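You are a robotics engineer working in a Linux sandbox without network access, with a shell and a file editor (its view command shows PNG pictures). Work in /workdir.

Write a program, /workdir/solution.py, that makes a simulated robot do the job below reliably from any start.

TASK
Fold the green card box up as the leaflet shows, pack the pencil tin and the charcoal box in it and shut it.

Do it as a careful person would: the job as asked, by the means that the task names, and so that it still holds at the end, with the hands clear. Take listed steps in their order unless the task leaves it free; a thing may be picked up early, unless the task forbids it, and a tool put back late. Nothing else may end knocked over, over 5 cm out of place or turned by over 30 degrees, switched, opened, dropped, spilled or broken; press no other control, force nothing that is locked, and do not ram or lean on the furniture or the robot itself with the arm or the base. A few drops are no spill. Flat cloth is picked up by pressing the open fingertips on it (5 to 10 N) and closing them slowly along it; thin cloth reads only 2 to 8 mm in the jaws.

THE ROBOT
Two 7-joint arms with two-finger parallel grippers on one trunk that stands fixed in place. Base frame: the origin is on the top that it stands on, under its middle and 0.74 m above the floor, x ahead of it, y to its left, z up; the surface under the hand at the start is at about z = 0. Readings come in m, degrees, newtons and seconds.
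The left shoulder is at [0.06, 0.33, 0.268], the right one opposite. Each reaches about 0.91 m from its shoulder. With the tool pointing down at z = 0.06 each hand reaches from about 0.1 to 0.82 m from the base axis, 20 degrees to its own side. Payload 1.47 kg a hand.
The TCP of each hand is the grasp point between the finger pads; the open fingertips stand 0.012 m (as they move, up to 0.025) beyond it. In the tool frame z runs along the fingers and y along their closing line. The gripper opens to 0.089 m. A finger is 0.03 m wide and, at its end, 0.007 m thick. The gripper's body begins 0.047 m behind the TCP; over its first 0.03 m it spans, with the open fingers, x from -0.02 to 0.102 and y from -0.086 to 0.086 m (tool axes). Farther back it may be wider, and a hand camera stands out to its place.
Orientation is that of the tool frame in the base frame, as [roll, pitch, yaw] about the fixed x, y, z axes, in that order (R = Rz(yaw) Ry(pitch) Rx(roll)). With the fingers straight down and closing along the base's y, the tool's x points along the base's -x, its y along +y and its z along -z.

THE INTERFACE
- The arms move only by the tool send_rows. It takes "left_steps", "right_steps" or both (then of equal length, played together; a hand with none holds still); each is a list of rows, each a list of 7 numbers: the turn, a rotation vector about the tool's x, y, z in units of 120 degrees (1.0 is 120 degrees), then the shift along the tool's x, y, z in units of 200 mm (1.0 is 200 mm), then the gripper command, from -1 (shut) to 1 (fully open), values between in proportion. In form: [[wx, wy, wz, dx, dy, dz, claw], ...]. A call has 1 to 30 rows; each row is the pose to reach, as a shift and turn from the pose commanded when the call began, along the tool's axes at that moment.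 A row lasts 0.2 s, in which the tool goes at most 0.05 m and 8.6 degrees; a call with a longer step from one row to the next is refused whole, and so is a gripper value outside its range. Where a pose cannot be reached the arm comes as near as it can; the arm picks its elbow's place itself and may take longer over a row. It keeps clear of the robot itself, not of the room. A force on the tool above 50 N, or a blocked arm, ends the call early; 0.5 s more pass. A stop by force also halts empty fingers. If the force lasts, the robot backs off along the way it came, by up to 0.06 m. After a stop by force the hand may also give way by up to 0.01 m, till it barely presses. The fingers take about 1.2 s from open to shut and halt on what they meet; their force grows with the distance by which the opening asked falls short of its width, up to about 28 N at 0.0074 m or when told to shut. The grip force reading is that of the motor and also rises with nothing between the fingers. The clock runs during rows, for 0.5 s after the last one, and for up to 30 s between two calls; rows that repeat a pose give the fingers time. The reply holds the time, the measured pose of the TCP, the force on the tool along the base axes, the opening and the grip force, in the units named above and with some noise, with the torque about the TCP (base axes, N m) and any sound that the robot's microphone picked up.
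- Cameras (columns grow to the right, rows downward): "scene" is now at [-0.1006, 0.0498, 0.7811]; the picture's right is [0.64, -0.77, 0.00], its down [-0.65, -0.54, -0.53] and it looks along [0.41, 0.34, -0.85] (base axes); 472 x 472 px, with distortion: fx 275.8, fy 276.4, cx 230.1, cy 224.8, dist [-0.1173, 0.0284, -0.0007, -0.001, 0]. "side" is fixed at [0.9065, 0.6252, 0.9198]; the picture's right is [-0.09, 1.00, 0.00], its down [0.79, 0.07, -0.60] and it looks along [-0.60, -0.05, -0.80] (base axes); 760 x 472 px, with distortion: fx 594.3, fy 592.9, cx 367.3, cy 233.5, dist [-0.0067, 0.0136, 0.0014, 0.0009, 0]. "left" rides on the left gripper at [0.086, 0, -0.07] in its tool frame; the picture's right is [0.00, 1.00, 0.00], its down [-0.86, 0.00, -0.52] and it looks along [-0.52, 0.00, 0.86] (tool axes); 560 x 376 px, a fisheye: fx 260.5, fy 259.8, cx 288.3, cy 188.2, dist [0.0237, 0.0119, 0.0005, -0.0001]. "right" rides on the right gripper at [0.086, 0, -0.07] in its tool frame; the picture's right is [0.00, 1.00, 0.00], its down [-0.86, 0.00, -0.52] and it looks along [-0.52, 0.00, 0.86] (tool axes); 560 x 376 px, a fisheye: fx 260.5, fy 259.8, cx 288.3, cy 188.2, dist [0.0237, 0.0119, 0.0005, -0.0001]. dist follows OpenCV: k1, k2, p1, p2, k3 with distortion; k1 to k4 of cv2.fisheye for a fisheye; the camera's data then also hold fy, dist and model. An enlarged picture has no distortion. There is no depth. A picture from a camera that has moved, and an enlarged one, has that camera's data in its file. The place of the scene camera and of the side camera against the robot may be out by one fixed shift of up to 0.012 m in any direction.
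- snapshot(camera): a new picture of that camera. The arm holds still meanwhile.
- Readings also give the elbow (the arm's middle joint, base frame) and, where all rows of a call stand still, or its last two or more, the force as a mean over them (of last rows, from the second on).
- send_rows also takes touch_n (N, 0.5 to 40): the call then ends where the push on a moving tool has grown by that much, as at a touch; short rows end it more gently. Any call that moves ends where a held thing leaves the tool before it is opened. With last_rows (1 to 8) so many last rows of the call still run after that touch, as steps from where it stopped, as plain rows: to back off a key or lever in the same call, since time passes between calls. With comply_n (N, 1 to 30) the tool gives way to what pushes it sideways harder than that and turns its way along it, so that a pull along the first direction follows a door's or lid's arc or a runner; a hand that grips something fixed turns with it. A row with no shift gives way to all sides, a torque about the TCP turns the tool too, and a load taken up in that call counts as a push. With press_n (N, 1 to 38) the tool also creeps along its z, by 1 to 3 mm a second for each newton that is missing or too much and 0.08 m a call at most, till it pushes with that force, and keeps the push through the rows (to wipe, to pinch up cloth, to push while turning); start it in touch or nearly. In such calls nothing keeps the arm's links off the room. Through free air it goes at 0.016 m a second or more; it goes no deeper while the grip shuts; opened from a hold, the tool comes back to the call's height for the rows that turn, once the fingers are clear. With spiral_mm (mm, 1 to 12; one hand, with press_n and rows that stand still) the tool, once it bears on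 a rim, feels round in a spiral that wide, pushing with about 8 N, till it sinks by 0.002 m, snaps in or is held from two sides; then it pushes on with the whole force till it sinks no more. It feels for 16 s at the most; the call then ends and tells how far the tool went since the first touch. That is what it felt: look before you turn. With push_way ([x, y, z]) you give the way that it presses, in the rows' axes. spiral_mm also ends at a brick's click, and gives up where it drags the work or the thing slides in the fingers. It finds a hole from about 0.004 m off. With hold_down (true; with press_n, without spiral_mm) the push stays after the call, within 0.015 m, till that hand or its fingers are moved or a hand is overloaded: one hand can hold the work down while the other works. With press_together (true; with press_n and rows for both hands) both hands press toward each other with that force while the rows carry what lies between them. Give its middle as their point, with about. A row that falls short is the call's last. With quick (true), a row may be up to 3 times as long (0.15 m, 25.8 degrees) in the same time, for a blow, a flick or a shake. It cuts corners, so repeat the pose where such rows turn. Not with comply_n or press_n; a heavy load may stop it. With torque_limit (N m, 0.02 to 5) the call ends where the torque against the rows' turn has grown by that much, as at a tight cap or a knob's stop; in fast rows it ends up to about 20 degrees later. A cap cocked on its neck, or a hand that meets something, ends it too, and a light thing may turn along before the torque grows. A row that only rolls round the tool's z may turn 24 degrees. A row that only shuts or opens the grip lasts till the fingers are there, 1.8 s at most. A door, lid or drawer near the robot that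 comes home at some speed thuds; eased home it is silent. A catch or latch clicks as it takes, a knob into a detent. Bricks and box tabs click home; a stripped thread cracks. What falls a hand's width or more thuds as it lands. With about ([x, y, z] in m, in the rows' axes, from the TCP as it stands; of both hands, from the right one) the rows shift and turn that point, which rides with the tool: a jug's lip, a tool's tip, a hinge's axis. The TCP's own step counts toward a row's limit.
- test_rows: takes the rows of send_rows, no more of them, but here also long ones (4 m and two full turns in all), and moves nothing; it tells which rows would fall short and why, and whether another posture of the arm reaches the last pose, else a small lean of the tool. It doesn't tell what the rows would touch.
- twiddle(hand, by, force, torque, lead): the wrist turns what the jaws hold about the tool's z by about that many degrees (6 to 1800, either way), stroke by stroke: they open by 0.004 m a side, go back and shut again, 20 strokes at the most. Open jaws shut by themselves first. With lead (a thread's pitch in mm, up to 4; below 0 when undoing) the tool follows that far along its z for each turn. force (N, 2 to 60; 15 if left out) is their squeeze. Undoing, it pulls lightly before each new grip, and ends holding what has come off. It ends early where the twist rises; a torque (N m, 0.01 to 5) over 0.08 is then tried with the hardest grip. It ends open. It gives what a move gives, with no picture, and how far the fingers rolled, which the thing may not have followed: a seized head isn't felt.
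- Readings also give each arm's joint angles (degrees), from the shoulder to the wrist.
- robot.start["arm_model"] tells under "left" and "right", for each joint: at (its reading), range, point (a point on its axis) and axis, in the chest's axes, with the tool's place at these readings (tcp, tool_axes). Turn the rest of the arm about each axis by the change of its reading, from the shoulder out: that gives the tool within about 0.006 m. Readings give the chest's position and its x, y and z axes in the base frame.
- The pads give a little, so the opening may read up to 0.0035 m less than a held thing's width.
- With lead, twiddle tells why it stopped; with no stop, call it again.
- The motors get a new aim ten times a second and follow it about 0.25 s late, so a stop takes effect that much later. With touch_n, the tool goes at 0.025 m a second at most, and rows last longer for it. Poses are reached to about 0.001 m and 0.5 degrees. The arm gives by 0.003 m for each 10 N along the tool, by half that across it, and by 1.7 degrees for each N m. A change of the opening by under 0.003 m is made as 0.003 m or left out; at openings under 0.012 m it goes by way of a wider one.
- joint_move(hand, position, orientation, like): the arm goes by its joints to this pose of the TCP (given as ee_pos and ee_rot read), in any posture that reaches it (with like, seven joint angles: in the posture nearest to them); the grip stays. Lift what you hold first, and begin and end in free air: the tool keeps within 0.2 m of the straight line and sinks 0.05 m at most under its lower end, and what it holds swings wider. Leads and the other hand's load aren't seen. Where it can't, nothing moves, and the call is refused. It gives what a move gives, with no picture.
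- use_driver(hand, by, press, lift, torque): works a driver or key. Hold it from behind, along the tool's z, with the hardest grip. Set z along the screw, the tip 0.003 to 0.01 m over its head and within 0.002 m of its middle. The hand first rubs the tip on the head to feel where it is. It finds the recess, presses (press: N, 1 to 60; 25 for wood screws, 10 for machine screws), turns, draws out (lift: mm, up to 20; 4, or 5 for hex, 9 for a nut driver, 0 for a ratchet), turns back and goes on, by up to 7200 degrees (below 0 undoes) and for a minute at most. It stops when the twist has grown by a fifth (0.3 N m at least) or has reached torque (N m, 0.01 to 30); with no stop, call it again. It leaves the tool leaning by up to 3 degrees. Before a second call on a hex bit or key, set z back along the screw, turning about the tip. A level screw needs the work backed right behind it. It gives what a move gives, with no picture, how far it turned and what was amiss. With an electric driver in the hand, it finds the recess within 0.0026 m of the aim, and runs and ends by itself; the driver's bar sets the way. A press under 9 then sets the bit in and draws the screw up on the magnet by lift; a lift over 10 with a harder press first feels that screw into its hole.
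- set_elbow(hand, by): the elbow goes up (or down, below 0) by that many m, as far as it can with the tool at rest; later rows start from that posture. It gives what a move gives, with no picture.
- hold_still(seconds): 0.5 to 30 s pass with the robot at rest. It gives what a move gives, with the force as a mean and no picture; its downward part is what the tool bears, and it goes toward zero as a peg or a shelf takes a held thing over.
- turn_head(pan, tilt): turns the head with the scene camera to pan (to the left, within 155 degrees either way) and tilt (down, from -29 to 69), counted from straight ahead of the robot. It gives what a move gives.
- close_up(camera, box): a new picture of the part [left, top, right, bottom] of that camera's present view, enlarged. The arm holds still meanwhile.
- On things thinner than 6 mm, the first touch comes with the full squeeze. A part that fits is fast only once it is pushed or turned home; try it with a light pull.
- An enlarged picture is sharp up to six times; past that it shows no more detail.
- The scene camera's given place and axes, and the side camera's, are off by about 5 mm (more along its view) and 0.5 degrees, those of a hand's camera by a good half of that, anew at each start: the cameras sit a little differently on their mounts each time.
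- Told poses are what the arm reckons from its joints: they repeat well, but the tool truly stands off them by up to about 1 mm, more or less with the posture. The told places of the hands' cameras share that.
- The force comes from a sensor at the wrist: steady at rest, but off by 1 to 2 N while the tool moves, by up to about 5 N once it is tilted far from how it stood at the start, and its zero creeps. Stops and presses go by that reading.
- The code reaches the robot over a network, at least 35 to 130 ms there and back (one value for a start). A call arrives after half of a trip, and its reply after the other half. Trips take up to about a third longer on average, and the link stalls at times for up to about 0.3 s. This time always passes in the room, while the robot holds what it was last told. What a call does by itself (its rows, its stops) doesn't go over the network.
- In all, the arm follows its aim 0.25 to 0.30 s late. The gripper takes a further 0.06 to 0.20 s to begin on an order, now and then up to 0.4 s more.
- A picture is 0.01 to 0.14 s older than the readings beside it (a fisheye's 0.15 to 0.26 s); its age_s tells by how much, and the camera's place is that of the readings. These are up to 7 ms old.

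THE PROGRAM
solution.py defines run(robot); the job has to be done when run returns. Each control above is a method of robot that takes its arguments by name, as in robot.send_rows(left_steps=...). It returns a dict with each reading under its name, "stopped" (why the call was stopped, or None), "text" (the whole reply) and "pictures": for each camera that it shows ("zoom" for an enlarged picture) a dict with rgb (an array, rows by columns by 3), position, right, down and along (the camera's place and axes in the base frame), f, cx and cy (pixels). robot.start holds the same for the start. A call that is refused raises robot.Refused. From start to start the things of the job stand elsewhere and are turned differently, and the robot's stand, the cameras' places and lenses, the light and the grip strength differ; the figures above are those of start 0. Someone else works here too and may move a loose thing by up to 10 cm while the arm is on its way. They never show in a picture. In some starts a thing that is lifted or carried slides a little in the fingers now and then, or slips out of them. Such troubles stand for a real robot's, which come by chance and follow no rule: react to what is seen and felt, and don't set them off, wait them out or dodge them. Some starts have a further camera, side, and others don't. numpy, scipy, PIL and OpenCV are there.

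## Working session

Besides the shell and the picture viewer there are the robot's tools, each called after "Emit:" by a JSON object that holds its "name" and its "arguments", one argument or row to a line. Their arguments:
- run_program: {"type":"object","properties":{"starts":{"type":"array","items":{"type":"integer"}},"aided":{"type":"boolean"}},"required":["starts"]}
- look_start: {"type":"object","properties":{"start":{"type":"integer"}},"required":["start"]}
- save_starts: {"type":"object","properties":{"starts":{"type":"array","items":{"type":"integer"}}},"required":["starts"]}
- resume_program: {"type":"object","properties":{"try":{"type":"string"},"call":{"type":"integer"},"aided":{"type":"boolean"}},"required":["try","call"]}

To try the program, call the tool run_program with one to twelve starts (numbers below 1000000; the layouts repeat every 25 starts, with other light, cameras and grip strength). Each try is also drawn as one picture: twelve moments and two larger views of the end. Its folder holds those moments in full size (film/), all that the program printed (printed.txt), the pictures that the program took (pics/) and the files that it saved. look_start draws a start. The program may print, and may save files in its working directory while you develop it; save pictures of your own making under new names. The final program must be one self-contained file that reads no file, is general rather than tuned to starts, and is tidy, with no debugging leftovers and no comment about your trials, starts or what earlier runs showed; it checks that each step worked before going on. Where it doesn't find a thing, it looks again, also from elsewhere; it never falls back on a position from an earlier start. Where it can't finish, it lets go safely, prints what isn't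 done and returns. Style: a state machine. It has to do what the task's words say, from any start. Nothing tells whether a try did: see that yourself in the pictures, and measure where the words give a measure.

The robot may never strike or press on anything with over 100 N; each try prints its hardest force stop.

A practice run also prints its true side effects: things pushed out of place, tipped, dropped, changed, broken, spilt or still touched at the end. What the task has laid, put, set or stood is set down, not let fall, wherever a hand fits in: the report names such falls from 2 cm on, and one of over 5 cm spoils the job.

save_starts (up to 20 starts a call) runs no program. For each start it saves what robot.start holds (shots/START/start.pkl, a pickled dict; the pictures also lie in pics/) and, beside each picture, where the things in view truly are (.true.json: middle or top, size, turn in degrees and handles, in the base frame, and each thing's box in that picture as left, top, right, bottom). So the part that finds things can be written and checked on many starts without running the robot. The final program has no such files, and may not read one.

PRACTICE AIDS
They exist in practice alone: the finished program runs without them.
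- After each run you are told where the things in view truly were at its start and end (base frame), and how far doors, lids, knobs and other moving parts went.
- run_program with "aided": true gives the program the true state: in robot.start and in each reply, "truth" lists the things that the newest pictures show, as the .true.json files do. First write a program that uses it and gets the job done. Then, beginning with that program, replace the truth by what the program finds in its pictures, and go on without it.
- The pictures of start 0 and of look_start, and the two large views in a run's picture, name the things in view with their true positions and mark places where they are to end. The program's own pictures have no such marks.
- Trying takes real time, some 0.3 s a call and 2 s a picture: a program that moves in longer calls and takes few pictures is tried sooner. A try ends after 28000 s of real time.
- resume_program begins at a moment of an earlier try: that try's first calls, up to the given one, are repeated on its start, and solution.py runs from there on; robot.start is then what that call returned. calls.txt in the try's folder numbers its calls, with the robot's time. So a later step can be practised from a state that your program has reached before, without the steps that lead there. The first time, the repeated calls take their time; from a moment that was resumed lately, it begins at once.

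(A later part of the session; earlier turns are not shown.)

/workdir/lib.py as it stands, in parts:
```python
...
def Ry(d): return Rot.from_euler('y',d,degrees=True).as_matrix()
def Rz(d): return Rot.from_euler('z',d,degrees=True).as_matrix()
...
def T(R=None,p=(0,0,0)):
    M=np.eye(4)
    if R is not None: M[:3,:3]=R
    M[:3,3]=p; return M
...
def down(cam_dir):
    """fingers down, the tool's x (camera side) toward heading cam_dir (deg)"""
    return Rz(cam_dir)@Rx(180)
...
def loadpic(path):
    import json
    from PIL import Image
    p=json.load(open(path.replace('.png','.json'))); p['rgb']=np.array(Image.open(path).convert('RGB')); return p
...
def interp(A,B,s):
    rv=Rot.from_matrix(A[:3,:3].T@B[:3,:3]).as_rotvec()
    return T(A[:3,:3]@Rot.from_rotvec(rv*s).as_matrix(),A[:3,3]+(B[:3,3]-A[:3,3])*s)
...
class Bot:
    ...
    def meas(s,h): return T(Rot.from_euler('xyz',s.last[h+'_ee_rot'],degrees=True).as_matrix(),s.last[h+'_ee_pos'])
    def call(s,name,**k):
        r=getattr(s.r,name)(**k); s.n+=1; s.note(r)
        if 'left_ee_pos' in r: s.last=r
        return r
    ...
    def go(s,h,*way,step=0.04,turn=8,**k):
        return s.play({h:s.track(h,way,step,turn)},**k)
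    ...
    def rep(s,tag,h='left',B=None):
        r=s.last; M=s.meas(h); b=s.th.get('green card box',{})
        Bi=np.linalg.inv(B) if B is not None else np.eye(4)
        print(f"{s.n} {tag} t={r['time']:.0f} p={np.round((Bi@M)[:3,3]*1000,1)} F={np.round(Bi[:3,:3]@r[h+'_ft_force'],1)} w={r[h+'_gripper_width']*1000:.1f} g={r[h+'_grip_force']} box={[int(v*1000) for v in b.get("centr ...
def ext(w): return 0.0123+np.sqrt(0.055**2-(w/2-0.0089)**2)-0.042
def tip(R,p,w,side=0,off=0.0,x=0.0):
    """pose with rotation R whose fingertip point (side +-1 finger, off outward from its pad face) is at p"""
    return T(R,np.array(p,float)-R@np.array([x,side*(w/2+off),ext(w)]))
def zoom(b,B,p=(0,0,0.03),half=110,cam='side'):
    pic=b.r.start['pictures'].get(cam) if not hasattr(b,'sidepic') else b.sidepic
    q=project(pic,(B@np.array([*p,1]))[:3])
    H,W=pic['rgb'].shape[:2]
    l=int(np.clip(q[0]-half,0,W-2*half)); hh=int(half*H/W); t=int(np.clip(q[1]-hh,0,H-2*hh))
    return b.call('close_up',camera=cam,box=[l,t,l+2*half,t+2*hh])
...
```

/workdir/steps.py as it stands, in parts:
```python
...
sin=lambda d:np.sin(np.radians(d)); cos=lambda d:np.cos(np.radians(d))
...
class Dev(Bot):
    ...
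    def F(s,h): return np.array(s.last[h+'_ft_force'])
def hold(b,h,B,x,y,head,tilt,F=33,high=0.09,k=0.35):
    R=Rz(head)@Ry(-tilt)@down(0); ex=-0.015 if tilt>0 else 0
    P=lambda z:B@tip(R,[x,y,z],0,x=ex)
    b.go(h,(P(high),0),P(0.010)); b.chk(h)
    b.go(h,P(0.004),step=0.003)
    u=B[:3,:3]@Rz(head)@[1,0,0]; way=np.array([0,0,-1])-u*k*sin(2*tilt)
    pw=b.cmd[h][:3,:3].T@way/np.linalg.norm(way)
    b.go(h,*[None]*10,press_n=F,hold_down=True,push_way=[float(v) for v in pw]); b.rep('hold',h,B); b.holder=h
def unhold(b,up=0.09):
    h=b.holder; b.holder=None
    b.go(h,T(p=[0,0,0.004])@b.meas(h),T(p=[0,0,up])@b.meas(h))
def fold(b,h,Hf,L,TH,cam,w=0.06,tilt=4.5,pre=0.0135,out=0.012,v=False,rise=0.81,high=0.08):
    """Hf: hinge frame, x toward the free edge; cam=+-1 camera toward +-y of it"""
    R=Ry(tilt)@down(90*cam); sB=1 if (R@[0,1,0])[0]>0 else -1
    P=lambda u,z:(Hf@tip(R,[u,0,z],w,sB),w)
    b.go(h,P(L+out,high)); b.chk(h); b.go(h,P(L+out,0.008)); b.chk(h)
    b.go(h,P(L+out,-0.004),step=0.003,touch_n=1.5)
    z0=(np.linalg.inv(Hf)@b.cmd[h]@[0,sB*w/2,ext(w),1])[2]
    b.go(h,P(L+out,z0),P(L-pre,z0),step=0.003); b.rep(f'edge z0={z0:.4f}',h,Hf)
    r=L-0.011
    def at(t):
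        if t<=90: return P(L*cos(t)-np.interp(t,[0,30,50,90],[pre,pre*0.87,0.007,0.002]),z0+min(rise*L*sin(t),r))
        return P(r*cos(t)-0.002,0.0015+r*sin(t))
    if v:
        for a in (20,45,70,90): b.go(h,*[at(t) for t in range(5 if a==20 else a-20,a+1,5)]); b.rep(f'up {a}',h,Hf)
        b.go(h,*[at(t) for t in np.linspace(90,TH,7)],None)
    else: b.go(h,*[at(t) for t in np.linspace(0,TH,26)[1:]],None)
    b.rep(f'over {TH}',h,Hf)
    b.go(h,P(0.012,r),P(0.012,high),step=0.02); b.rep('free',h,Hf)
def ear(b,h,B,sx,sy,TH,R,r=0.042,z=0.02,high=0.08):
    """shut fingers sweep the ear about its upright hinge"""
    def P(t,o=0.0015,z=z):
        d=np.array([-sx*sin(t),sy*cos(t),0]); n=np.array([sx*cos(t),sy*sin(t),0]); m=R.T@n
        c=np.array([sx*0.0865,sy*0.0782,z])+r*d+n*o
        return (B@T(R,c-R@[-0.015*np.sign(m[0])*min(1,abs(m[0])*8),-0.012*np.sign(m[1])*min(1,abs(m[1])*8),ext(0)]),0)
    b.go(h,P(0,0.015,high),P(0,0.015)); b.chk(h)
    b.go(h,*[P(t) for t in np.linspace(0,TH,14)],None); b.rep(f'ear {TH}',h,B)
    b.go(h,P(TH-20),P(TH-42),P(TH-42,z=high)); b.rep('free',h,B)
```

Emit:
{"name": "resume_program", "arguments": {
  "try": "025_start10",
  "call": 27,
  "aided": true
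}}

```text
start 10: the program ran to its end; ended at 141 s after 21 calls; force stops 0; side effects: kit box is still touched; picture: runs/027_start10/film.png
truly, at the start (base frame, m): green card box middle [0.368, 0.472, 0.002], turned 168.0 degrees; pencil tin middle [0.614, 0.692, 0.009], turned -17.0 degrees; green card box inside top [0.368, 0.47, 0.003], turned 168.0 degrees; charcoal box middle [0.121, 0.204, 0.009], turned -1.0 degrees; green card box lid flap middle [0.303, 0.175, 0.002], turned to 0.0 degrees (shut 90.0, open 0.0); green card box left lid wing middle [0.422, 0.244, 0.002], turned to 0.0 degrees (shut 90.0, open 0.0); green card box front wall middle [0.391, 0.575, 0.002], turned to -0.0 degrees (shut 90.0, open 0.0); green card box wall top middle [0.397, 0.603, 0.002], turned to -0.0 degrees (shut 90.0, open 0.0); green card box right front ear middle [0.282, 0.6, 0.002], turned to -0.0 degrees (shut 90.0, open 0.0); green card box right side middle [0.259, 0.495, 0.002], turned to 0.0 degrees (shut 90.0, open 0.0); green card box inner wall middle [0.402, 0.629, 0.002], turned to 0.0 degrees (shut 90.0, open 0.0); green card box left front ear middle [0.499, 0.553, 0.002], turned to -0.0 degrees (shut 90.0, open 0.0); green card box left side middle [0.477, 0.448, 0.002], turned to 0.0 degrees (shut 90.0, open 0.0); green card box lid middle [0.324, 0.269, 0.002], turned to 0.0 degrees (shut 90.0, open 0.0); green card box back wall middle [0.345, 0.368, 0.002], turned to -0.0 degrees (shut 90.0, open 0.0); green card box leaflet middle [0.694, 0.276, 0.133], turned -121.0 degrees
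truly, at the end (base frame, m): green card box middle [0.368, 0.237, 0.001], turned 173.0 degrees; pencil tin middle [0.614, 0.692, 0.009], turned -17.0 degrees; green card box inside top [0.367, 0.236, 0.003], turned 173.0 degrees; charcoal box middle [0.121, 0.204, 0.009], turned -1.0 degrees; green card box left side middle [0.451, 0.227, 0.026], turned to 95.2 degrees (shut 90.0, open 0.0); green card box back wall middle [0.354, 0.132, 0.002], turned to 0.3 degrees (shut 90.0, open 0.0); green card box left front ear middle [0.483, 0.323, 0.028], turned to -41.7 degrees (shut 90.0, open 0.0); green card box left back ear middle [0.457, 0.126, 0.027], turned to -41.7 degrees (shut 90.0, open 0.0); green card box front wall middle [0.381, 0.343, 0.002], turned to 0.1 degrees (shut 90.0, open 0.0); green card box right back ear middle [0.244, 0.147, 0.002], turned to 0.4 degrees (shut 90.0, open 0.0); green card box right side middle [0.257, 0.252, 0.002], turned to 0.4 degrees (shut 90.0, open 0.0); green card box wall top middle [0.385, 0.371, 0.002], turned to 0.0 degrees (shut 90.0, open 0.0); green card box inner wall middle [0.388, 0.398, 0.002], turned to 0.0 degrees (shut 90.0, open 0.0); green card box lid middle [0.341, 0.032, 0.002], turned to -0.4 degrees (shut 90.0, open 0.0); green card box right lid wing middle [0.241, 0.042, 0.002], turned to 0.5 degrees (shut 90.0, open 0.0); green card box left lid wing middle [0.441, 0.016, 0.002], turned to 0.5 degrees (shut 90.0, open 0.0)
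truly, parts that move: green card box lid flap turns from 90 (shut) to 0 (open) degrees: 0 at the start, 0 to 0 on the way, 0 at the end; green card box left lid wing turns from 90 (shut) to 0 (open) degrees: 0 at the start, 0 to 0.5 on the way, 0.5 at the end; green card box front wall turns from 90 (shut) to 0 (open) degrees: -0 at the start, -0 to 0.2 on the way, 0.1 at the end; green card box wall top turns from 90 (shut) to 0 (open) degrees: -0 at the start, -0 to -0 on the way, 0 at the end; green card box right front ear turns from 90 (shut) to 0 (open) degrees: -0 at the start, -0 to -0 on the way, -0 at the end; green card box right side turns from 90 (shut) to 0 (open) degrees: 0 at the start, 0 to 0.4 on the way, 0.4 at the end; green card box inner wall turns from 90 (shut) to 0 (open) degrees: 0 at the start, 0 to 0 on the way, 0 at the end; green card box left front ear turns from 90 (shut) to 0 (open) degrees: -0 at the start, -73.4 to -0 on the way, -41.7 at the end
1 at t=48 p=[ 8.4  0.3 48.3] F=[-0.2 -0.3  0.1] w=60.0 g=0.1 box=[367, 237, 1],172.0,0 | LS=56 
2 push 70 t=50 p=[-10.4   0.4  57.6] F=[ 1.3 -0.4  0.7] w=60.4 g=1.1 box=[367, 237, 1],172.0,0 | LS=69 
3    back t=51 p=[ 7.6  0.2 48.5] F=[ 0.  -0.3  0.2] w=60.0 g=0.1 box=[367, 237, 1],172.0,0 | LS=56 
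4 push 90 t=54 p=[-26.5   0.1  60.4] F=[ 2.1 -1.4 -1. ] w=60.4 g=0.6 box=[367, 237, 1],172.0,0 | LS=90 
5    back t=55 p=[ 7.3  0.1 48.6] F=[-0.4  0.   0. ] w=60.0 g=0.0 box=[367, 237, 1],172.0,0 | LS=56 
6 push 113 t=58 p=[-39.5   0.4  58.7] F=[ 3.7 -0.5  0.2] w=60.4 g=2.2 box=[367, 237, 1],172.0,0 | LS=109 
7    back t=60 p=[ 4.1  0.5 51.2] F=[-0.3 -0.2  0. ] w=60.0 g=0.1 box=[367, 237, 1],172.0,0 | LS=58 
8 push 113 t=63 p=[-39.7   0.2  58.6] F=[ 3.9  0.4 -0.4] w=60.4 g=2.0 box=[367, 237, 1],172.0,0 | LS=110 
9 waited t=78 p=[-39.8   0.2  58.7] F=[ 3.5  0.7 -0.2] w=60.4 g=2.0 box=[367, 237, 1],172.0,0 | LS=110 
10    back t=80 p=[ 3.5 -0.  51.2] F=[-0.1 -0.2  0.6] w=60.0 g=0.1 box=[367, 237, 1],172.0,0 | LS=63 
11 push 140 t=83 p=[-53.2  -0.   51. ] F=[1.7 0.4 3.7] w=60.4 g=1.9 box=[368, 237, 1],172.0,0 | LS=134 
12    back t=86 p=[-4.3  0.5 55.3] F=[-0.1 -0.7  0.2] w=60.0 g=0.0 box=[368, 237, 1],172.0,0 | LS=70 
13 push 160 t=89 p=[-55.6   0.2  46. ] F=[ 4.5  0.3 11. ] w=61.6 g=4.9 box=[368, 237, 1],172.0,0 | LBE=-11 LFE=-11 LS=141 
14    back t=92 p=[-11.8   0.2  56.8] F=[-0.2 -0.1  0.1] w=60.0 g=0.1 box=[368, 237, 1],172.0,0 | LBE=-2 LFE=-2 LS=76 
15 push 178 t=96 p=[-52.9   0.2  37.9] F=[10.  -0.6 14.8] w=63.6 g=7.6 box=[368, 237, 1],172.0,0 | LBE=-32 LFE=-32 LS=148 
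16    back t=98 p=[-19.2   0.2  58.7] F=[-0.2  0.1  0.1] w=60.0 g=0.1 box=[368, 237, 1],172.0,0 | LBE=-17 LFE=-17 LS=83 
17 push 178 t=102 p=[-54.9   0.2  35.6] F=[ 7.4  0.1 12.5] w=63.3 g=6.4 box=[368, 237, 1],172.0,0 | LBE=-54 LFE=-54 LS=154 
18 waited t=118 p=[-57.7   0.3  33.9] F=[ 5.5  0.5 10.9] w=62.3 g=5.2 box=[367, 237, 1],173.0,0 | LBE=-73 LFE=-73 LS=159 
19    back t=121 p=[-18.7   0.4  58.2] F=[-0.1 -0.4  0.3] w=60.0 g=0.0 box=[367, 237, 1],173.0,0 | LBE=-42 LFE=-42 LS=95 
20 waited t=141 p=[-18.9   0.4  58.2] F=[-0.1 -0.2  0.5] w=60.0 g=0.0 box=[368, 237, 1],173.0,0 | LBE=-42 LFE=-42 LS=95
```

```bash
cd /workdir
python3 - <<'E'
s=open('steps.py').read()
a=s.index("def fold("); e=s.index("def ear(")
s=s[:a]+'''def fold(b,h,Hf,L,TH,cam,w=0.06,tilt=4.5,pre=0.0125,out=0.012,high=0.08,first=45,dwell=0,leave=True,under=0.012):
    """Hf: hinge frame, x toward the free edge; cam=+-1 camera toward +-y of it"""
    R=Ry(tilt)@down(90*cam); sB=1 if (R@[0,1,0])[0]>0 else -1
    P=lambda u,z:(Hf@tip(R,[u,0,z],w,sB),w)
    b.go(h,P(L+out,high)); b.chk(h); b.go(h,P(L+out,0.008)); b.chk(h)
    b.go(h,P(L+out,-0.004),step=0.003,touch_n=1.5)
    z0=(np.linalg.inv(Hf)@b.cmd[h]@[0,sB*w/2,ext(w),1])[2]
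    b.go(h,P(L+0.002,z0),P(L-pre*0.5,z0),P(L-pre,z0),*[P(L*cos(t)-pre*(1-0.4*t/first),z0+0.85*L*sin(t)) for t in np.linspace(0,first,10)[1:]],None); b.rep(f'lift z0={z0:.4f}',h,Hf)
    zt=z0+0.85*L*sin(first)
    b.go(h,P(L+0.008,zt),P(L+0.008,z0+0.003),None); b.rep('set',h,Hf)
    r=L-under
    def at(t):
        if t<=90: return P(L*cos(t)+0.0015-np.interp(t,[15,25,50,90],[0,0.006,0.006,0.003]),max(z0+0.003,0.0015+L*sin(t)-under))
        return P(r*cos(t)-0.0015,0.0015+r*sin(t))
    b.go(h,*[at(t) for t in np.linspace(15,90,13)]); b.rep('up 90',h,Hf)
    if TH>90: b.go(h,*[at(t) for t in np.linspace(90,TH,8)],None); b.rep(f'over {TH}',h,Hf)
    for d in np.atleast_1d(dwell):
        if d: b.call('hold_still',seconds=float(d)); b.rep('dwelt',h,Hf)
        if not leave: return P
        b.go(h,at(110),at(90),P(0.028,r-0.003),step=0.02); b.rep('free',h,Hf)
        if d!=np.atleast_1d(dwell)[-1]: b.go(h,at(90),*[at(t) for t in np.linspace(90,TH,8)],None)
    b.go(h,P(0.028,high))
'''+s[e:]
open('steps.py','w').write(s)
E
cat > solution.py <<'E'
import sys; sys.path.insert(0,'/workdir')
from steps import *
def run(robot):
    b=Dev(robot); h='left'
    B=b.B()
    b.go(h,B@T(down(-90),[0,-0.15,0.2])); b.chk(h)
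    hold(b,'right',B,0,0.05,-100,35)
    B=b.B()
    fold(b,h,B@T(Rz(180),[-0.0865,-0.025,0]),0.0495,140,1,dwell=[5,10,29,30]); b.rep('H','right',B)
    B=b.B()
    fold(b,h,B@T(Rz(0),[0.0865,-0.025,0]),0.0495,140,-1,dwell=20); b.rep('H','right',B)
    zoom(b,B,half=160)
    for sx,TH in ((-1,140),(1,160)): ear(b,h,B,sx,-1,TH,down(-90))
    zoom(b,B,half=160)
E
```

```text
(no output)
```

Emit:
{"name": "run_program", "arguments": {
  "starts": [10],
  "aided": true
}}

```text
start 10: the program ran to its end; ended at 174 s after 44 calls; force stops 0; side effects: kit box is still touched; picture: runs/028_start10/film.png
truly, at the start (base frame, m): green card box middle [0.368, 0.472, 0.002], turned 168.0 degrees; pencil tin middle [0.614, 0.692, 0.009], turned -17.0 degrees; green card box inside top [0.368, 0.47, 0.003], turned 168.0 degrees; charcoal box middle [0.121, 0.204, 0.009], turned -1.0 degrees; green card box lid flap middle [0.303, 0.175, 0.002], turned to 0.0 degrees (shut 90.0, open 0.0); green card box left lid wing middle [0.422, 0.244, 0.002], turned to 0.0 degrees (shut 90.0, open 0.0); green card box front wall middle [0.391, 0.575, 0.002], turned to -0.0 degrees (shut 90.0, open 0.0); green card box wall top middle [0.397, 0.603, 0.002], turned to -0.0 degrees (shut 90.0, open 0.0); green card box right front ear middle [0.282, 0.6, 0.002], turned to -0.0 degrees (shut 90.0, open 0.0); green card box right side middle [0.259, 0.495, 0.002], turned to 0.0 degrees (shut 90.0, open 0.0); green card box inner wall middle [0.402, 0.629, 0.002], turned to 0.0 degrees (shut 90.0, open 0.0); green card box left front ear middle [0.499, 0.553, 0.002], turned to -0.0 degrees (shut 90.0, open 0.0); green card box left side middle [0.477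, 0.448, 0.002], turned to 0.0 degrees (shut 90.0, open 0.0); green card box lid middle [0.324, 0.269, 0.002], turned to 0.0 degrees (shut 90.0, open 0.0); green card box back wall middle [0.345, 0.368, 0.002], turned to -0.0 degrees (shut 90.0, open 0.0); green card box leaflet middle [0.694, 0.276, 0.133], turned -121.0 degrees
truly, at the end (base frame, m): green card box middle [0.366, 0.467, 0.002], turned 168.0 degrees; pencil tin middle [0.614, 0.692, 0.009], turned -17.0 degrees; green card box inside top [0.366, 0.465, 0.003], turned 168.0 degrees; charcoal box middle [0.121, 0.204, 0.009], turned -1.0 degrees; green card box back wall middle [0.344, 0.363, 0.002], turned to 0.0 degrees (shut 90.0, open 0.0); green card box front wall middle [0.389, 0.571, 0.002], turned to 0.0 degrees (shut 90.0, open 0.0); green card box left side middle [0.475, 0.443, 0.002], turned to 0.9 degrees (shut 90.0, open 0.0); green card box right front ear middle [0.28, 0.595, 0.002], turned to 0.0 degrees (shut 90.0, open 0.0); green card box right side middle [0.258, 0.49, 0.002], turned to 0.1 degrees (shut 90.0, open 0.0); green card box left back ear middle [0.453, 0.34, 0.002], turned to 0.1 degrees (shut 90.0, open 0.0); green card box wall top middle [0.395, 0.598, 0.002], turned to -0.0 degrees (shut 90.0, open 0.0); green card box right back ear middle [0.236, 0.387, 0.002], turned to 0.1 degrees (shut 90.0, open 0.0); green card box inner wall middle [0.4, 0.625, 0.002], turned to -0.0 degrees (shut 90.0, open 0.0); green card box lid middle [0.323, 0.264, 0.002], turned to -0.0 degrees (shut 90.0, open 0.0); green card box left front ear middle [0.498, 0.548, 0.002], turned to -0.0 degrees (shut 90.0, open 0.0); green card box left lid wing middle [0.421, 0.24, 0.002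], turned to 0.0 degrees (shut 90.0, open 0.0)
truly, parts that move: green card box lid flap turns from 90 (shut) to 0 (open) degrees: 0 at the start, 0 to 0 on the way, 0 at the end; green card box left lid wing turns from 90 (shut) to 0 (open) degrees: 0 at the start, 0 to 0 on the way, 0 at the end; green card box front wall turns from 90 (shut) to 0 (open) degrees: -0 at the start, -0 to -0 on the way, 0 at the end; green card box wall top turns from 90 (shut) to 0 (open) degrees: -0 at the start, -0 to -0 on the way, -0 at the end; green card box right front ear turns from 90 (shut) to 0 (open) degrees: -0 at the start, -0 to -0 on the way, 0 at the end; green card box right side turns from 90 (shut) to 0 (open) degrees: 0 at the start, 0 to 0.1 on the way, 0.1 at the end; green card box inner wall turns from 90 (shut) to 0 (open) degrees: 0 at the start, 0 to 0 on the way, -0 at the end; green card box left front ear turns from 90 (shut) to 0 (open) degrees: -0 at the start, -0 to -0 on the way, -0 at the end
ht hand): the arm was blocked; the commanded pose is now the measured one
10 lift z0=0.0006 t=24 p=[-1.4  0.3 53.4] F=[ 0.1 -0.4  0.2] w=60.0 g=0.1 box=[356, 471, 2],169.0,0 | LS=1 
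11 set t=25 p=[29.1  0.4 27.2] F=[ 0.2 -0.2  0.5] w=60.0 g=0.1 box=[356, 471, 2],169.0,0 | LS=1 
12 up 90 t=28 p=[-30.    0.1  62.5] F=[ 0.2 -0.2  0. ] w=60.0 g=0.0 box=[356, 471, 2],169.0,0 | LS=1 
13 over 140 t=31 p=[-59.    0.2  49.4] F=[ 0.1 -0.4  0. ] w=60.0 g=0.1 box=[356, 471, 2],169.0,0 | LS=1 
14 dwelt t=36 p=[-58.9   0.1  49.5] F=[ 0.3 -0.3  0. ] w=60.0 g=0.0 box=[356, 471, 2],169.0,0 | LS=1 
15 free t=38 p=[-0.4 -0.5 57.5] F=[-0.1 -0.1  0.1] w=60.0 g=0.1 box=[356, 471, 2],169.0,0 | LS=1 
17 dwelt t=51 p=[-58.6   0.1  49.1] F=[-0.1 -0.1  0. ] w=60.0 g=0.0 box=[356, 471, 2],169.0,0 | LS=1 
18 free t=52 p=[-0.5 -0.3 57.2] F=[ 0.1 -0.3 -0.1] w=60.0 g=0.0 box=[356, 471, 2],169.0,0 | LS=1 
20 dwelt t=84 p=[-58.8  -0.1  48.7] F=[-0.1 -0.5  0.4] w=60.0 g=0.1 box=[356, 471, 2],169.0,0 | LS=1 
21 free t=86 p=[-0.7 -0.6 57.3] F=[0.1 0.  0.6] w=60.0 g=0.1 box=[356, 471, 2],169.0,0 | LS=1 
23 dwelt t=119 p=[-58.7  -0.2  48.9] F=[-0.1 -0.3  0.1] w=60.0 g=0.1 box=[356, 471, 2],169.0,0 | LS=1 
24 free t=120 p=[-0.7 -0.1 57.6] F=[-0.1 -0.6  0.4] w=60.0 g=0.1 box=[356, 471, 2],169.0,0 | LS=1 
25 H t=122 p=[ 0.2 52.3 31.7] F=[0.1 0.2 0. ] w=0.0 g=21.9 box=[356, 471, 2],169.0,0 | LS=1 
30 lift z0=0.0004 t=130 p=[-0.3 -0.  53.6] F=[-0.   0.2  0.3] w=60.0 g=0.0 box=[366, 467, 2],168.0,0 | LS=1 
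31 set t=131 p=[29.9  0.5 25.9] F=[ 0.1  0.2 -0.1] w=60.0 g=0.0 box=[366, 467, 2],168.0,0 | LS=1 
32 up 90 t=134 p=[-29.4  -0.2  63. ] F=[ 0.  -0.1  0.2] w=60.0 g=0.0 box=[366, 467, 2],168.0,0 | LS=1 
33 over 140 t=137 p=[-58.9   0.4  49. ] F=[0.4 0.3 0.2] w=60.0 g=0.1 box=[366, 467, 2],168.0,0 | LS=1 
34 dwelt t=157 p=[-58.7   0.5  49.1] F=[0.3 0.3 0. ] w=60.0 g=0.1 box=[366, 467, 2],168.0,0 | LS=1 
35 free t=159 p=[ 0.1  0.1 57.9] F=[ 0.1 -0.1 -0.1] w=60.0 g=0.1 box=[366, 467, 2],168.0,0 | LS=1 
36 H t=160 p=[-10.7  50.   31.7] F=[ 0.1  0.2 -0.1] w=0.0 g=22.2 box=[366, 467, 2],168.0,0 | LS=1 
39 ear 140 t=166 p=[-46.1 -61.1  44.8] F=[0.2 0.1 0.2] w=0.0 g=22.8 box=[366, 467, 2],168.0,0 | LS=1 
40 free t=167 p=[-32.1 -88.1 105. ] F=[ 0.2  0.2 -0.2] w=0.0 g=22.4 box=[366, 467, 2],168.0,0 | LS=1 
42 ear 160 t=173 p=[ 59.  -53.6  44.5] F=[ 0.5 -0.1  0. ] w=0.0 g=23.0 box=[366, 467, 2],168.0,0 | LS=1 
43 free t=174 p=[ 37.1 -74.5 105.1] F=[-0.   0.1  0.2] w=0.0 g=23.0 box=[366, 467, 2],168.0,0 | LS=1
```

```bash
cd /workdir; head -3 runs/028_start10/printed.txt; head -8 runs/028_start10/calls.txt
```

```text
6 hold t=15 p=[ 0.2 53.7 31.5] F=[0.9 2.  2.8] w=0.0 g=22.5 box=[368, 471, 2],168.0,0 |  stopped in row 10 (right hand): the arm was blocked; the commanded pose is now the measured one
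10 lift z0=0.0006 t=24 p=[-1.4  0.3 53.4] F=[ 0.1 -0.4  0.2] w=60.0 g=0.1 box=[356, 471, 2],169.0,0 | LS=1 
11 set t=25 p=[29.1  0.4 27.2] F=[ 0.2 -0.2  0.5] w=60.0 g=0.1 box=[356, 471, 2],169.0,0 | LS=1 
1 3.2 s send_rows
2 5.4 s send_rows
3 8.1 s send_rows
4 9.8 s send_rows
5 11.6 s send_rows
6 14.7 s send_rows
7 17.1 s send_rows
8 18.9 s send_rows
```

```bash
cd /workdir; cp solution.py exp_sides.py; cat > solution.py <<'E'
import sys; sys.path.insert(0,'/workdir')
from steps import *
def run(robot):
    b=Dev(robot); B=b.B()
    for F,k,tilt in ((20,0.35,35),(27,0.35,35),(33,0.1,35),(33,0.3,28),(27,0.3,45)):
        B=b.B(); hold(b,'right',B,0,0.05,-100,tilt,F=F,k=k,high=0.03); print(F,k,tilt,b.last['right_joint angles'],b.last['text'][:200].replace('\n',' ') if b.last['stopped'] else '')
        b.call('hold_still',seconds=2); b.rep('later','right',B); unhold(b,0.03)
E
```

```text
(no output)
```

Emit:
{"name": "resume_program", "arguments": {
  "try": "028_start10",
  "call": 4,
  "aided": true
}}

```text
start 10: the program ran to its end; ended at 20 s after 6 calls; force stops 0; side effects: kit box is still touched; picture: runs/029_start10/film.png
truly, at the start (base frame, m): green card box middle [0.368, 0.472, 0.002], turned 168.0 degrees; pencil tin middle [0.614, 0.692, 0.009], turned -17.0 degrees; green card box inside top [0.368, 0.47, 0.003], turned 168.0 degrees; charcoal box middle [0.121, 0.204, 0.009], turned -1.0 degrees; green card box lid flap middle [0.303, 0.175, 0.002], turned to 0.0 degrees (shut 90.0, open 0.0); green card box left lid wing middle [0.422, 0.244, 0.002], turned to 0.0 degrees (shut 90.0, open 0.0); green card box front wall middle [0.391, 0.575, 0.002], turned to -0.0 degrees (shut 90.0, open 0.0); green card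 box wall top middle [0.397, 0.603, 0.002], turned to -0.0 degrees (shut 90.0, open 0.0); green card box right front ear middle [0.282, 0.6, 0.002], turned to -0.0 degrees (shut 90.0, open 0.0); green card box right side middle [0.259, 0.495, 0.002], turned to 0.0 degrees (shut 90.0, open 0.0); green card box inner wall middle [0.402, 0.629, 0.002], turned to 0.0 degrees (shut 90.0, open 0.0); green card box left front ear middle [0.499, 0.553, 0.002], turned to -0.0 degrees (shut 90.0, open 0.0); green card box left side middle [0.477, 0.448, 0.002], turned to 0.0 degrees (shut 90.0, open 0.0); green card box lid middle [0.324, 0.269, 0.002], turned to 0.0 degrees (shut 90.0, open 0.0); green card box back wall middle [0.345, 0.368, 0.002], turned to -0.0 degrees (shut 90.0, open 0.0); green card box leaflet middle [0.694, 0.276, 0.133], turned -121.0 degrees
truly, at the end (base frame, m): green card box middle [0.368, 0.47, 0.002], turned 168.0 degrees; pencil tin middle [0.614, 0.692, 0.009], turned -17.0 degrees; green card box inside top [0.367, 0.468, 0.003], turned 168.0 degrees; charcoal box middle [0.121, 0.204, 0.009], turned -1.0 degrees; green card box back wall middle [0.345, 0.366, 0.002], turned to 0.1 degrees (shut 90.0, open 0.0); green card box left back ear middle [0.453, 0.343, 0.002], turned to 0.1 degrees (shut 90.0, open 0.0); green card box right back ear middle [0.237, 0.391, 0.002], turned to 0.1 degrees (shut 90.0, open 0.0); green card box left side middle [0.476, 0.446, 0.002], turned to 0.1 degrees (shut 90.0, open 0.0); green card box right side middle [0.259, 0.494, 0.002], turned to 0.1 degrees (shut 90.0, open 0.0); green card box lid middle [0.323, 0.268, 0.002], turned to -0.1 degrees (shut 90.0, open 0.0); green card box front wall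 middle [0.39, 0.574, 0.002], turned to 0.0 degrees (shut 90.0, open 0.0); green card box left lid wing middle [0.421, 0.243, 0.002], turned to 0.0 degrees (shut 90.0, open 0.0); green card box right lid wing middle [0.224, 0.286, 0.002], turned to 0.0 degrees (shut 90.0, open 0.0); green card box wall top middle [0.396, 0.601, 0.002], turned to -0.0 degrees (shut 90.0, open 0.0); green card box inner wall middle [0.402, 0.628, 0.002], turned to -0.0 degrees (shut 90.0, open 0.0); green card box left front ear middle [0.499, 0.551, 0.002], turned to -0.0 degrees (shut 90.0, open 0.0)
truly, parts that move: green card box lid flap turns from 90 (shut) to 0 (open) degrees: 0 at the start, 0 to 0 on the way, 0 at the end; green card box left lid wing turns from 90 (shut) to 0 (open) degrees: 0 at the start, 0 to 0 on the way, 0 at the end; green card box front wall turns from 90 (shut) to 0 (open) degrees: -0 at the start, -0 to -0 on the way, 0 at the end; green card box wall top turns from 90 (shut) to 0 (open) degrees: -0 at the start, -0 to -0 on the way, -0 at the end; green card box right front ear turns from 90 (shut) to 0 (open) degrees: -0 at the start, -0 to -0 on the way, -0 at the end; green card box right side turns from 90 (shut) to 0 (open) degrees: 0 at the start, 0 to 0.1 on the way, 0.1 at the end; green card box inner wall turns from 90 (shut) to 0 (open) degrees: 0 at the start, 0 to 0 on the way, -0 at the end; green card box left front ear turns from 90 (shut) to 0 (open) degrees: -0 at the start, -0 to -0 on the way, -0 at the end
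3 hold t=15 p=[ 1.1 53.1 31.2] F=[ 0.5  1.5 21.4] w=0.0 g=21.7 box=[368, 472, 2],168.0,0 |  
20 0.35 35 [73.7, 65.0, -7.2, 65.5, 15.1, 13.4, -8.8] 
4 later t=18 p=[ 1.1 53.1 31.2] F=[ 0.3  1.6 21.3] w=0.0 g=21.3 box=[368, 472, 2],168.0,0 |  
NOT REACHED right 0.0081 0.8 None [73.3, 63.9, -7.0, 65.8, 14.5, 16.7, -8.6] [0.3559 0.4174 0.0387] [0.3555 0.4139 0.0315] [-1.8, -5.1, 15.4]
```

```bash
cd /workdir; python3 - <<'E'
s=open('steps.py').read()
s=s.replace("    b.go(h,T(p=[0,0,0.004])@b.meas(h),T(p=[0,0,up])@b.meas(h))","    b.go(h,T(p=[0,0,up+0.02])@b.cmd[h],None,step=0.02); b.cmd[h]=b.meas(h)")
open('steps.py','w').write(s)
s=open('solution.py').read()
s=s.replace("(20,0.35,35),","")
open('solution.py','w').write(s)
E
```

```text
(no output)
```

Emit:
{"name": "resume_program", "arguments": {
  "try": "028_start10",
  "call": 4,
  "aided": true
}}

```text
start 10: the program ran to its end; ended at 48 s after 20 calls; force stops 0; side effects: none; picture: runs/030_start10/film.png
truly, at the start (base frame, m): green card box middle [0.368, 0.472, 0.002], turned 168.0 degrees; pencil tin middle [0.614, 0.692, 0.009], turned -17.0 degrees; green card box inside top [0.368, 0.47, 0.003], turned 168.0 degrees; charcoal box middle [0.121, 0.204, 0.009], turned -1.0 degrees; green card box lid flap middle [0.303, 0.175, 0.002], turned to 0.0 degrees (shut 90.0, open 0.0); green card box left lid wing middle [0.422, 0.244, 0.002], turned to 0.0 degrees (shut 90.0, open 0.0); green card box front wall middle [0.391, 0.575, 0.002], turned to -0.0 degrees (shut 90.0, open 0.0); green card box wall top middle [0.397, 0.603, 0.002], turned to -0.0 degrees (shut 90.0, open 0.0); green card box right front ear middle [0.282, 0.6, 0.002], turned to -0.0 degrees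 (shut 90.0, open 0.0); green card box right side middle [0.259, 0.495, 0.002], turned to 0.0 degrees (shut 90.0, open 0.0); green card box inner wall middle [0.402, 0.629, 0.002], turned to 0.0 degrees (shut 90.0, open 0.0); green card box left front ear middle [0.499, 0.553, 0.002], turned to -0.0 degrees (shut 90.0, open 0.0); green card box left side middle [0.477, 0.448, 0.002], turned to 0.0 degrees (shut 90.0, open 0.0); green card box lid middle [0.324, 0.269, 0.002], turned to 0.0 degrees (shut 90.0, open 0.0); green card box back wall middle [0.345, 0.368, 0.002], turned to -0.0 degrees (shut 90.0, open 0.0); green card box leaflet middle [0.694, 0.276, 0.133], turned -121.0 degrees
truly, at the end (base frame, m): green card box middle [0.364, 0.462, 0.002], turned 168.0 degrees; pencil tin middle [0.614, 0.692, 0.009], turned -17.0 degrees; green card box inside top [0.364, 0.46, 0.003], turned 168.0 degrees; charcoal box middle [0.121, 0.204, 0.009], turned -1.0 degrees; green card box back wall middle [0.342, 0.358, 0.002], turned to 0.0 degrees (shut 90.0, open 0.0); green card box right back ear middle [0.233, 0.382, 0.002], turned to 0.2 degrees (shut 90.0, open 0.0); green card box left back ear middle [0.45, 0.335, 0.002], turned to 0.2 degrees (shut 90.0, open 0.0); green card box right side middle [0.256, 0.485, 0.002], turned to 0.2 degrees (shut 90.0, open 0.0); green card box left side middle [0.473, 0.438, 0.002], turned to 0.2 degrees (shut 90.0, open 0.0); green card box lid middle [0.32, 0.259, 0.002], turned to -0.0 degrees (shut 90.0, open 0.0); green card box front wall middle [0.387, 0.565, 0.002], turned to 0.2 degrees (shut 90.0, open 0.0); green card box right lid wing middle [0.221, 0.277, 0.002], turned to 0.0 degrees (shut 90.0, open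 0.0); green card box left lid wing middle [0.418, 0.235, 0.002], turned to 0.0 degrees (shut 90.0, open 0.0); green card box wall top middle [0.393, 0.593, 0.002], turned to -0.0 degrees (shut 90.0, open 0.0); green card box inner wall middle [0.399, 0.619, 0.002], turned to -0.0 degrees (shut 90.0, open 0.0); green card box right front ear middle [0.279, 0.59, 0.002], turned to -0.0 degrees (shut 90.0, open 0.0)
truly, parts that move: green card box lid flap turns from 90 (shut) to 0 (open) degrees: 0 at the start, 0 to 0 on the way, 0 at the end; green card box left lid wing turns from 90 (shut) to 0 (open) degrees: 0 at the start, 0 to 0 on the way, 0 at the end; green card box front wall turns from 90 (shut) to 0 (open) degrees: -0 at the start, -0 to 0.3 on the way, 0.2 at the end; green card box wall top turns from 90 (shut) to 0 (open) degrees: -0 at the start, -0 to -0 on the way, -0 at the end; green card box right front ear turns from 90 (shut) to 0 (open) degrees: -0 at the start, -0 to -0 on the way, -0 at the end; green card box right side turns from 90 (shut) to 0 (open) degrees: 0 at the start, 0 to 0.2 on the way, 0.2 at the end; green card box inner wall turns from 90 (shut) to 0 (open) degrees: 0 at the start, 0 to 0 on the way, -0 at the end; green card box left front ear turns from 90 (shut) to 0 (open) degrees: -0 at the start, -0 to -0 on the way, 0 at the end
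3 hold t=15 p=[ 1.1 53.4 31.1] F=[ 1.5  3.5 28.6] w=0.0 g=21.7 box=[368, 472, 1],168.0,0 |  
27 0.35 35 [73.6, 64.8, -6.8, 66.2, 15.1, 12.3, -9.1] 
4 later t=18 p=[ 1.1 53.4 31.1] F=[ 1.3  3.4 28.5] w=0.0 g=21.3 box=[368, 472, 1],168.0,0 |  
8 hold t=24 p=[-0.3 47.6 31. ] F=[ 2.5 12.7 34.5] w=0.0 g=21.8 box=[368, 471, 1],168.0,0 |  
33 0.1 35 [73.3, 64.7, -6.5, 66.1, 14.1, 12.6, -8.4] 
9 later t=27 p=[-0.3 47.3 30.9] F=[ 2.3 11.5 33.6] w=0.0 g=21.9 box=[368, 471, 1],168.0,0 |  
13 hold t=35 p=[-0.  49.7 31.7] F=[0.2 0.9 1.2] w=0.0 g=21.8 box=[366, 467, 2],168.0,0 |  stopped in row 10 (right hand): the arm was blocked; the commanded pose is now the measured one
33 0.3 28 [72.8, 66.4, -7.5, 58.5, 11.6, 25.5, -5.4] time: 34.9 left_ee_pos: [0.3995, 0.6192, 0.2003] left_ee_rot: [-179.9, -0.1, 78.1] left_ft_force: [-0.1, -0.2, 0.0] left_mean force: [-0.01, -0.44, 0.1] left_torque: [0.03, -0.01, 0.0] left_gripper_wi
14 later t=38 p=[-0.1 49.5 31.6] F=[1.2 0.3 2. ] w=0.0 g=22.1 box=[367, 467, 2],168.0,0 |  
18 hold t=44 p=[ 1.4 57.7 30. ] F=[ 1.2  5.6 29.1] w=0.0 g=22.1 box=[367, 467, 1],168.0,0 |  
27 0.3 45 [69.9, 63.1, 0.2, 76.9, 12.3, -7.9, -11.0] 
19 later t=46 p=[ 1.4 57.7 30. ] F=[ 1.1  5.3 29.2] w=0.0 g=21.8 box=[367, 467, 1],168.0,0 |
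```

```bash
cd /workdir
sed -i 's/F=33,high=0.09,k=0.35/F=26,high=0.09,k=0.35/' steps.py
python3 - <<'E'
s=open('/workdir/steps.py').read()
s=s.replace("b.rep('hold',h,B); b.holder=h","b.rep('hold',h,B); b.holder=h\n    if b.last['stopped']: raise SystemExit")
s=s.replace("b.rep('set',h,Hf)\n","b.rep('set',h,Hf)\n")
s=s.replace("b.rep(f'lift z0={z0:.4f}',h,Hf)\n","b.rep(f'lift z0={z0:.4f}',h,Hf)\n    if np.linalg.norm(b.F(h))<1.5: raise SystemExit\n")
open('/workdir/steps.py','w').write(s)
s=open('/workdir/exp_sides.py').read()
s=s.replace("    b.go(h,B@T(down(-90),[0,-0.15,0.2])); b.chk(h)\n","    b.sidepic=loadpic('/workdir/shots/10/pics/000_side.png')\n")
open('/workdir/solution.py','w').write(s)
E
```

```text
(no output)
```

Emit:
{"name": "resume_program", "arguments": {
  "try": "028_start10",
  "call": 4,
  "aided": true
}}

```text
start 10: the program ran to its end; ended at 23 s after 7 calls; force stops 0; side effects: kit box is still touched; picture: runs/031_start10/film.png
truly, at the start (base frame, m): green card box middle [0.368, 0.472, 0.002], turned 168.0 degrees; pencil tin middle [0.614, 0.692, 0.009], turned -17.0 degrees; green card box inside top [0.368, 0.47, 0.003], turned 168.0 degrees; charcoal box middle [0.121, 0.204, 0.009], turned -1.0 degrees; green card box lid flap middle [0.303, 0.175, 0.002], turned to 0.0 degrees (shut 90.0, open 0.0); green card box left lid wing middle [0.422, 0.244, 0.002], turned to 0.0 degrees (shut 90.0, open 0.0); green card box front wall middle [0.391, 0.575, 0.002], turned to -0.0 degrees (shut 90.0, open 0.0); green card box wall top middle [0.397, 0.603, 0.002], turned to -0.0 degrees (shut 90.0, open 0.0); green card box right front ear middle [0.282, 0.6, 0.002], turned to -0.0 degrees (shut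 90.0, open 0.0); green card box right side middle [0.259, 0.495, 0.002], turned to 0.0 degrees (shut 90.0, open 0.0); green card box inner wall middle [0.402, 0.629, 0.002], turned to 0.0 degrees (shut 90.0, open 0.0); green card box left front ear middle [0.499, 0.553, 0.002], turned to -0.0 degrees (shut 90.0, open 0.0); green card box left side middle [0.477, 0.448, 0.002], turned to 0.0 degrees (shut 90.0, open 0.0); green card box lid middle [0.324, 0.269, 0.002], turned to 0.0 degrees (shut 90.0, open 0.0); green card box back wall middle [0.345, 0.368, 0.002], turned to -0.0 degrees (shut 90.0, open 0.0); green card box leaflet middle [0.694, 0.276, 0.133], turned -121.0 degrees
truly, at the end (base frame, m): green card box middle [0.365, 0.473, 0.001], turned 168.0 degrees; pencil tin middle [0.614, 0.692, 0.009], turned -17.0 degrees; green card box inside top [0.365, 0.471, 0.003], turned 168.0 degrees; charcoal box middle [0.121, 0.204, 0.009], turned -1.0 degrees; green card box left side middle [0.474, 0.45, 0.005], turned to 7.9 degrees (shut 90.0, open 0.0); green card box back wall middle [0.344, 0.368, 0.002], turned to 0.3 degrees (shut 90.0, open 0.0); green card box left front ear middle [0.495, 0.556, 0.005], turned to -0.0 degrees (shut 90.0, open 0.0); green card box right back ear middle [0.236, 0.391, 0.002], turned to 0.1 degrees (shut 90.0, open 0.0); green card box left back ear middle [0.453, 0.347, 0.005], turned to 0.1 degrees (shut 90.0, open 0.0); green card box right side middle [0.257, 0.495, 0.002], turned to 0.1 degrees (shut 90.0, open 0.0); green card box front wall middle [0.387, 0.577, 0.002], turned to 0.2 degrees (shut 90.0, open 0.0); green card box wall top middle [0.392, 0.604, 0.002], turned to -0.0 degrees (shut 90.0,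 open 0.0); green card box lid middle [0.324, 0.269, 0.002], turned to -0.3 degrees (shut 90.0, open 0.0); green card box inner wall middle [0.398, 0.631, 0.002], turned to -0.0 degrees (shut 90.0, open 0.0); green card box right lid wing middle [0.224, 0.287, 0.002], turned to 0.0 degrees (shut 90.0, open 0.0); green card box left lid wing middle [0.422, 0.246, 0.002], turned to 0.0 degrees (shut 90.0, open 0.0)
truly, parts that move: green card box lid flap turns from 90 (shut) to 0 (open) degrees: 0 at the start, 0 to 0 on the way, 0 at the end; green card box left lid wing turns from 90 (shut) to 0 (open) degrees: 0 at the start, 0 to 0 on the way, 0 at the end; green card box front wall turns from 90 (shut) to 0 (open) degrees: -0 at the start, -0 to 0.2 on the way, 0.2 at the end; green card box wall top turns from 90 (shut) to 0 (open) degrees: -0 at the start, -0 to -0 on the way, -0 at the end; green card box right front ear turns from 90 (shut) to 0 (open) degrees: -0 at the start, -0 to -0 on the way, -0 at the end; green card box right side turns from 90 (shut) to 0 (open) degrees: 0 at the start, 0 to 0.1 on the way, 0.1 at the end; green card box inner wall turns from 90 (shut) to 0 (open) degrees: 0 at the start, 0 to 0 on the way, -0 at the end; green card box left front ear turns from 90 (shut) to 0 (open) degrees: -0 at the start, -0 to -0 on the way, -0 at the end
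3 hold t=16 p=[ 1.  53.3 31.1] F=[ 1.   2.5 27.5] w=0.0 g=21.7 box=[368, 472, 2],168.0,0 |  
7 lift z0=0.0005 t=23 p=[-1.  -0.1 53.5] F=[ 0.4 -0.   0. ] w=60.0 g=0.1 box=[365, 473, 1],168.0,0 | LS=8
```

```bash
cd /workdir; python3 - <<'E'
s=open('/workdir/steps.py').read()
a=s.index("    b.go(h,P(L+0.002,z0),P(L-pre*0.5"); e=s.index("    if np.linalg.norm(b.F(h))<1.5")
s=s[:a]+'''    b.go(h,P(L+0.002,z0),P(L-pre*0.5,z0),P(L-pre,z0),None)
    for i in range(3):
        f=b.F(h)@Hf[:3,0]
        if f>N-1.5: break
        pre+=min(0.005,(N-f)*0.001); b.go(h,P(L-pre,z0),None)
    b.rep(f'edge {pre:.4f}',h,Hf)
    b.go(h,*[P((L-pre)*cos(t),z0+(L-0.7*pre)*sin(t)) for t in np.linspace(0,first,10)[1:]],None); b.rep(f'lift z0={z0:.4f}',h,Hf)
'''+s[e:]
s=s.replace("zt=z0+0.85*L*sin(first)","zt=z0+(L-0.7*pre)*sin(first)")
s=s.replace("pre=0.0125,","pre=0.0135,N=14,")
s=s.replace("    r=L-under\n","    r=L-under\n")
open('/workdir/steps.py','w').write(s)
E
```

```text
(no output)
```

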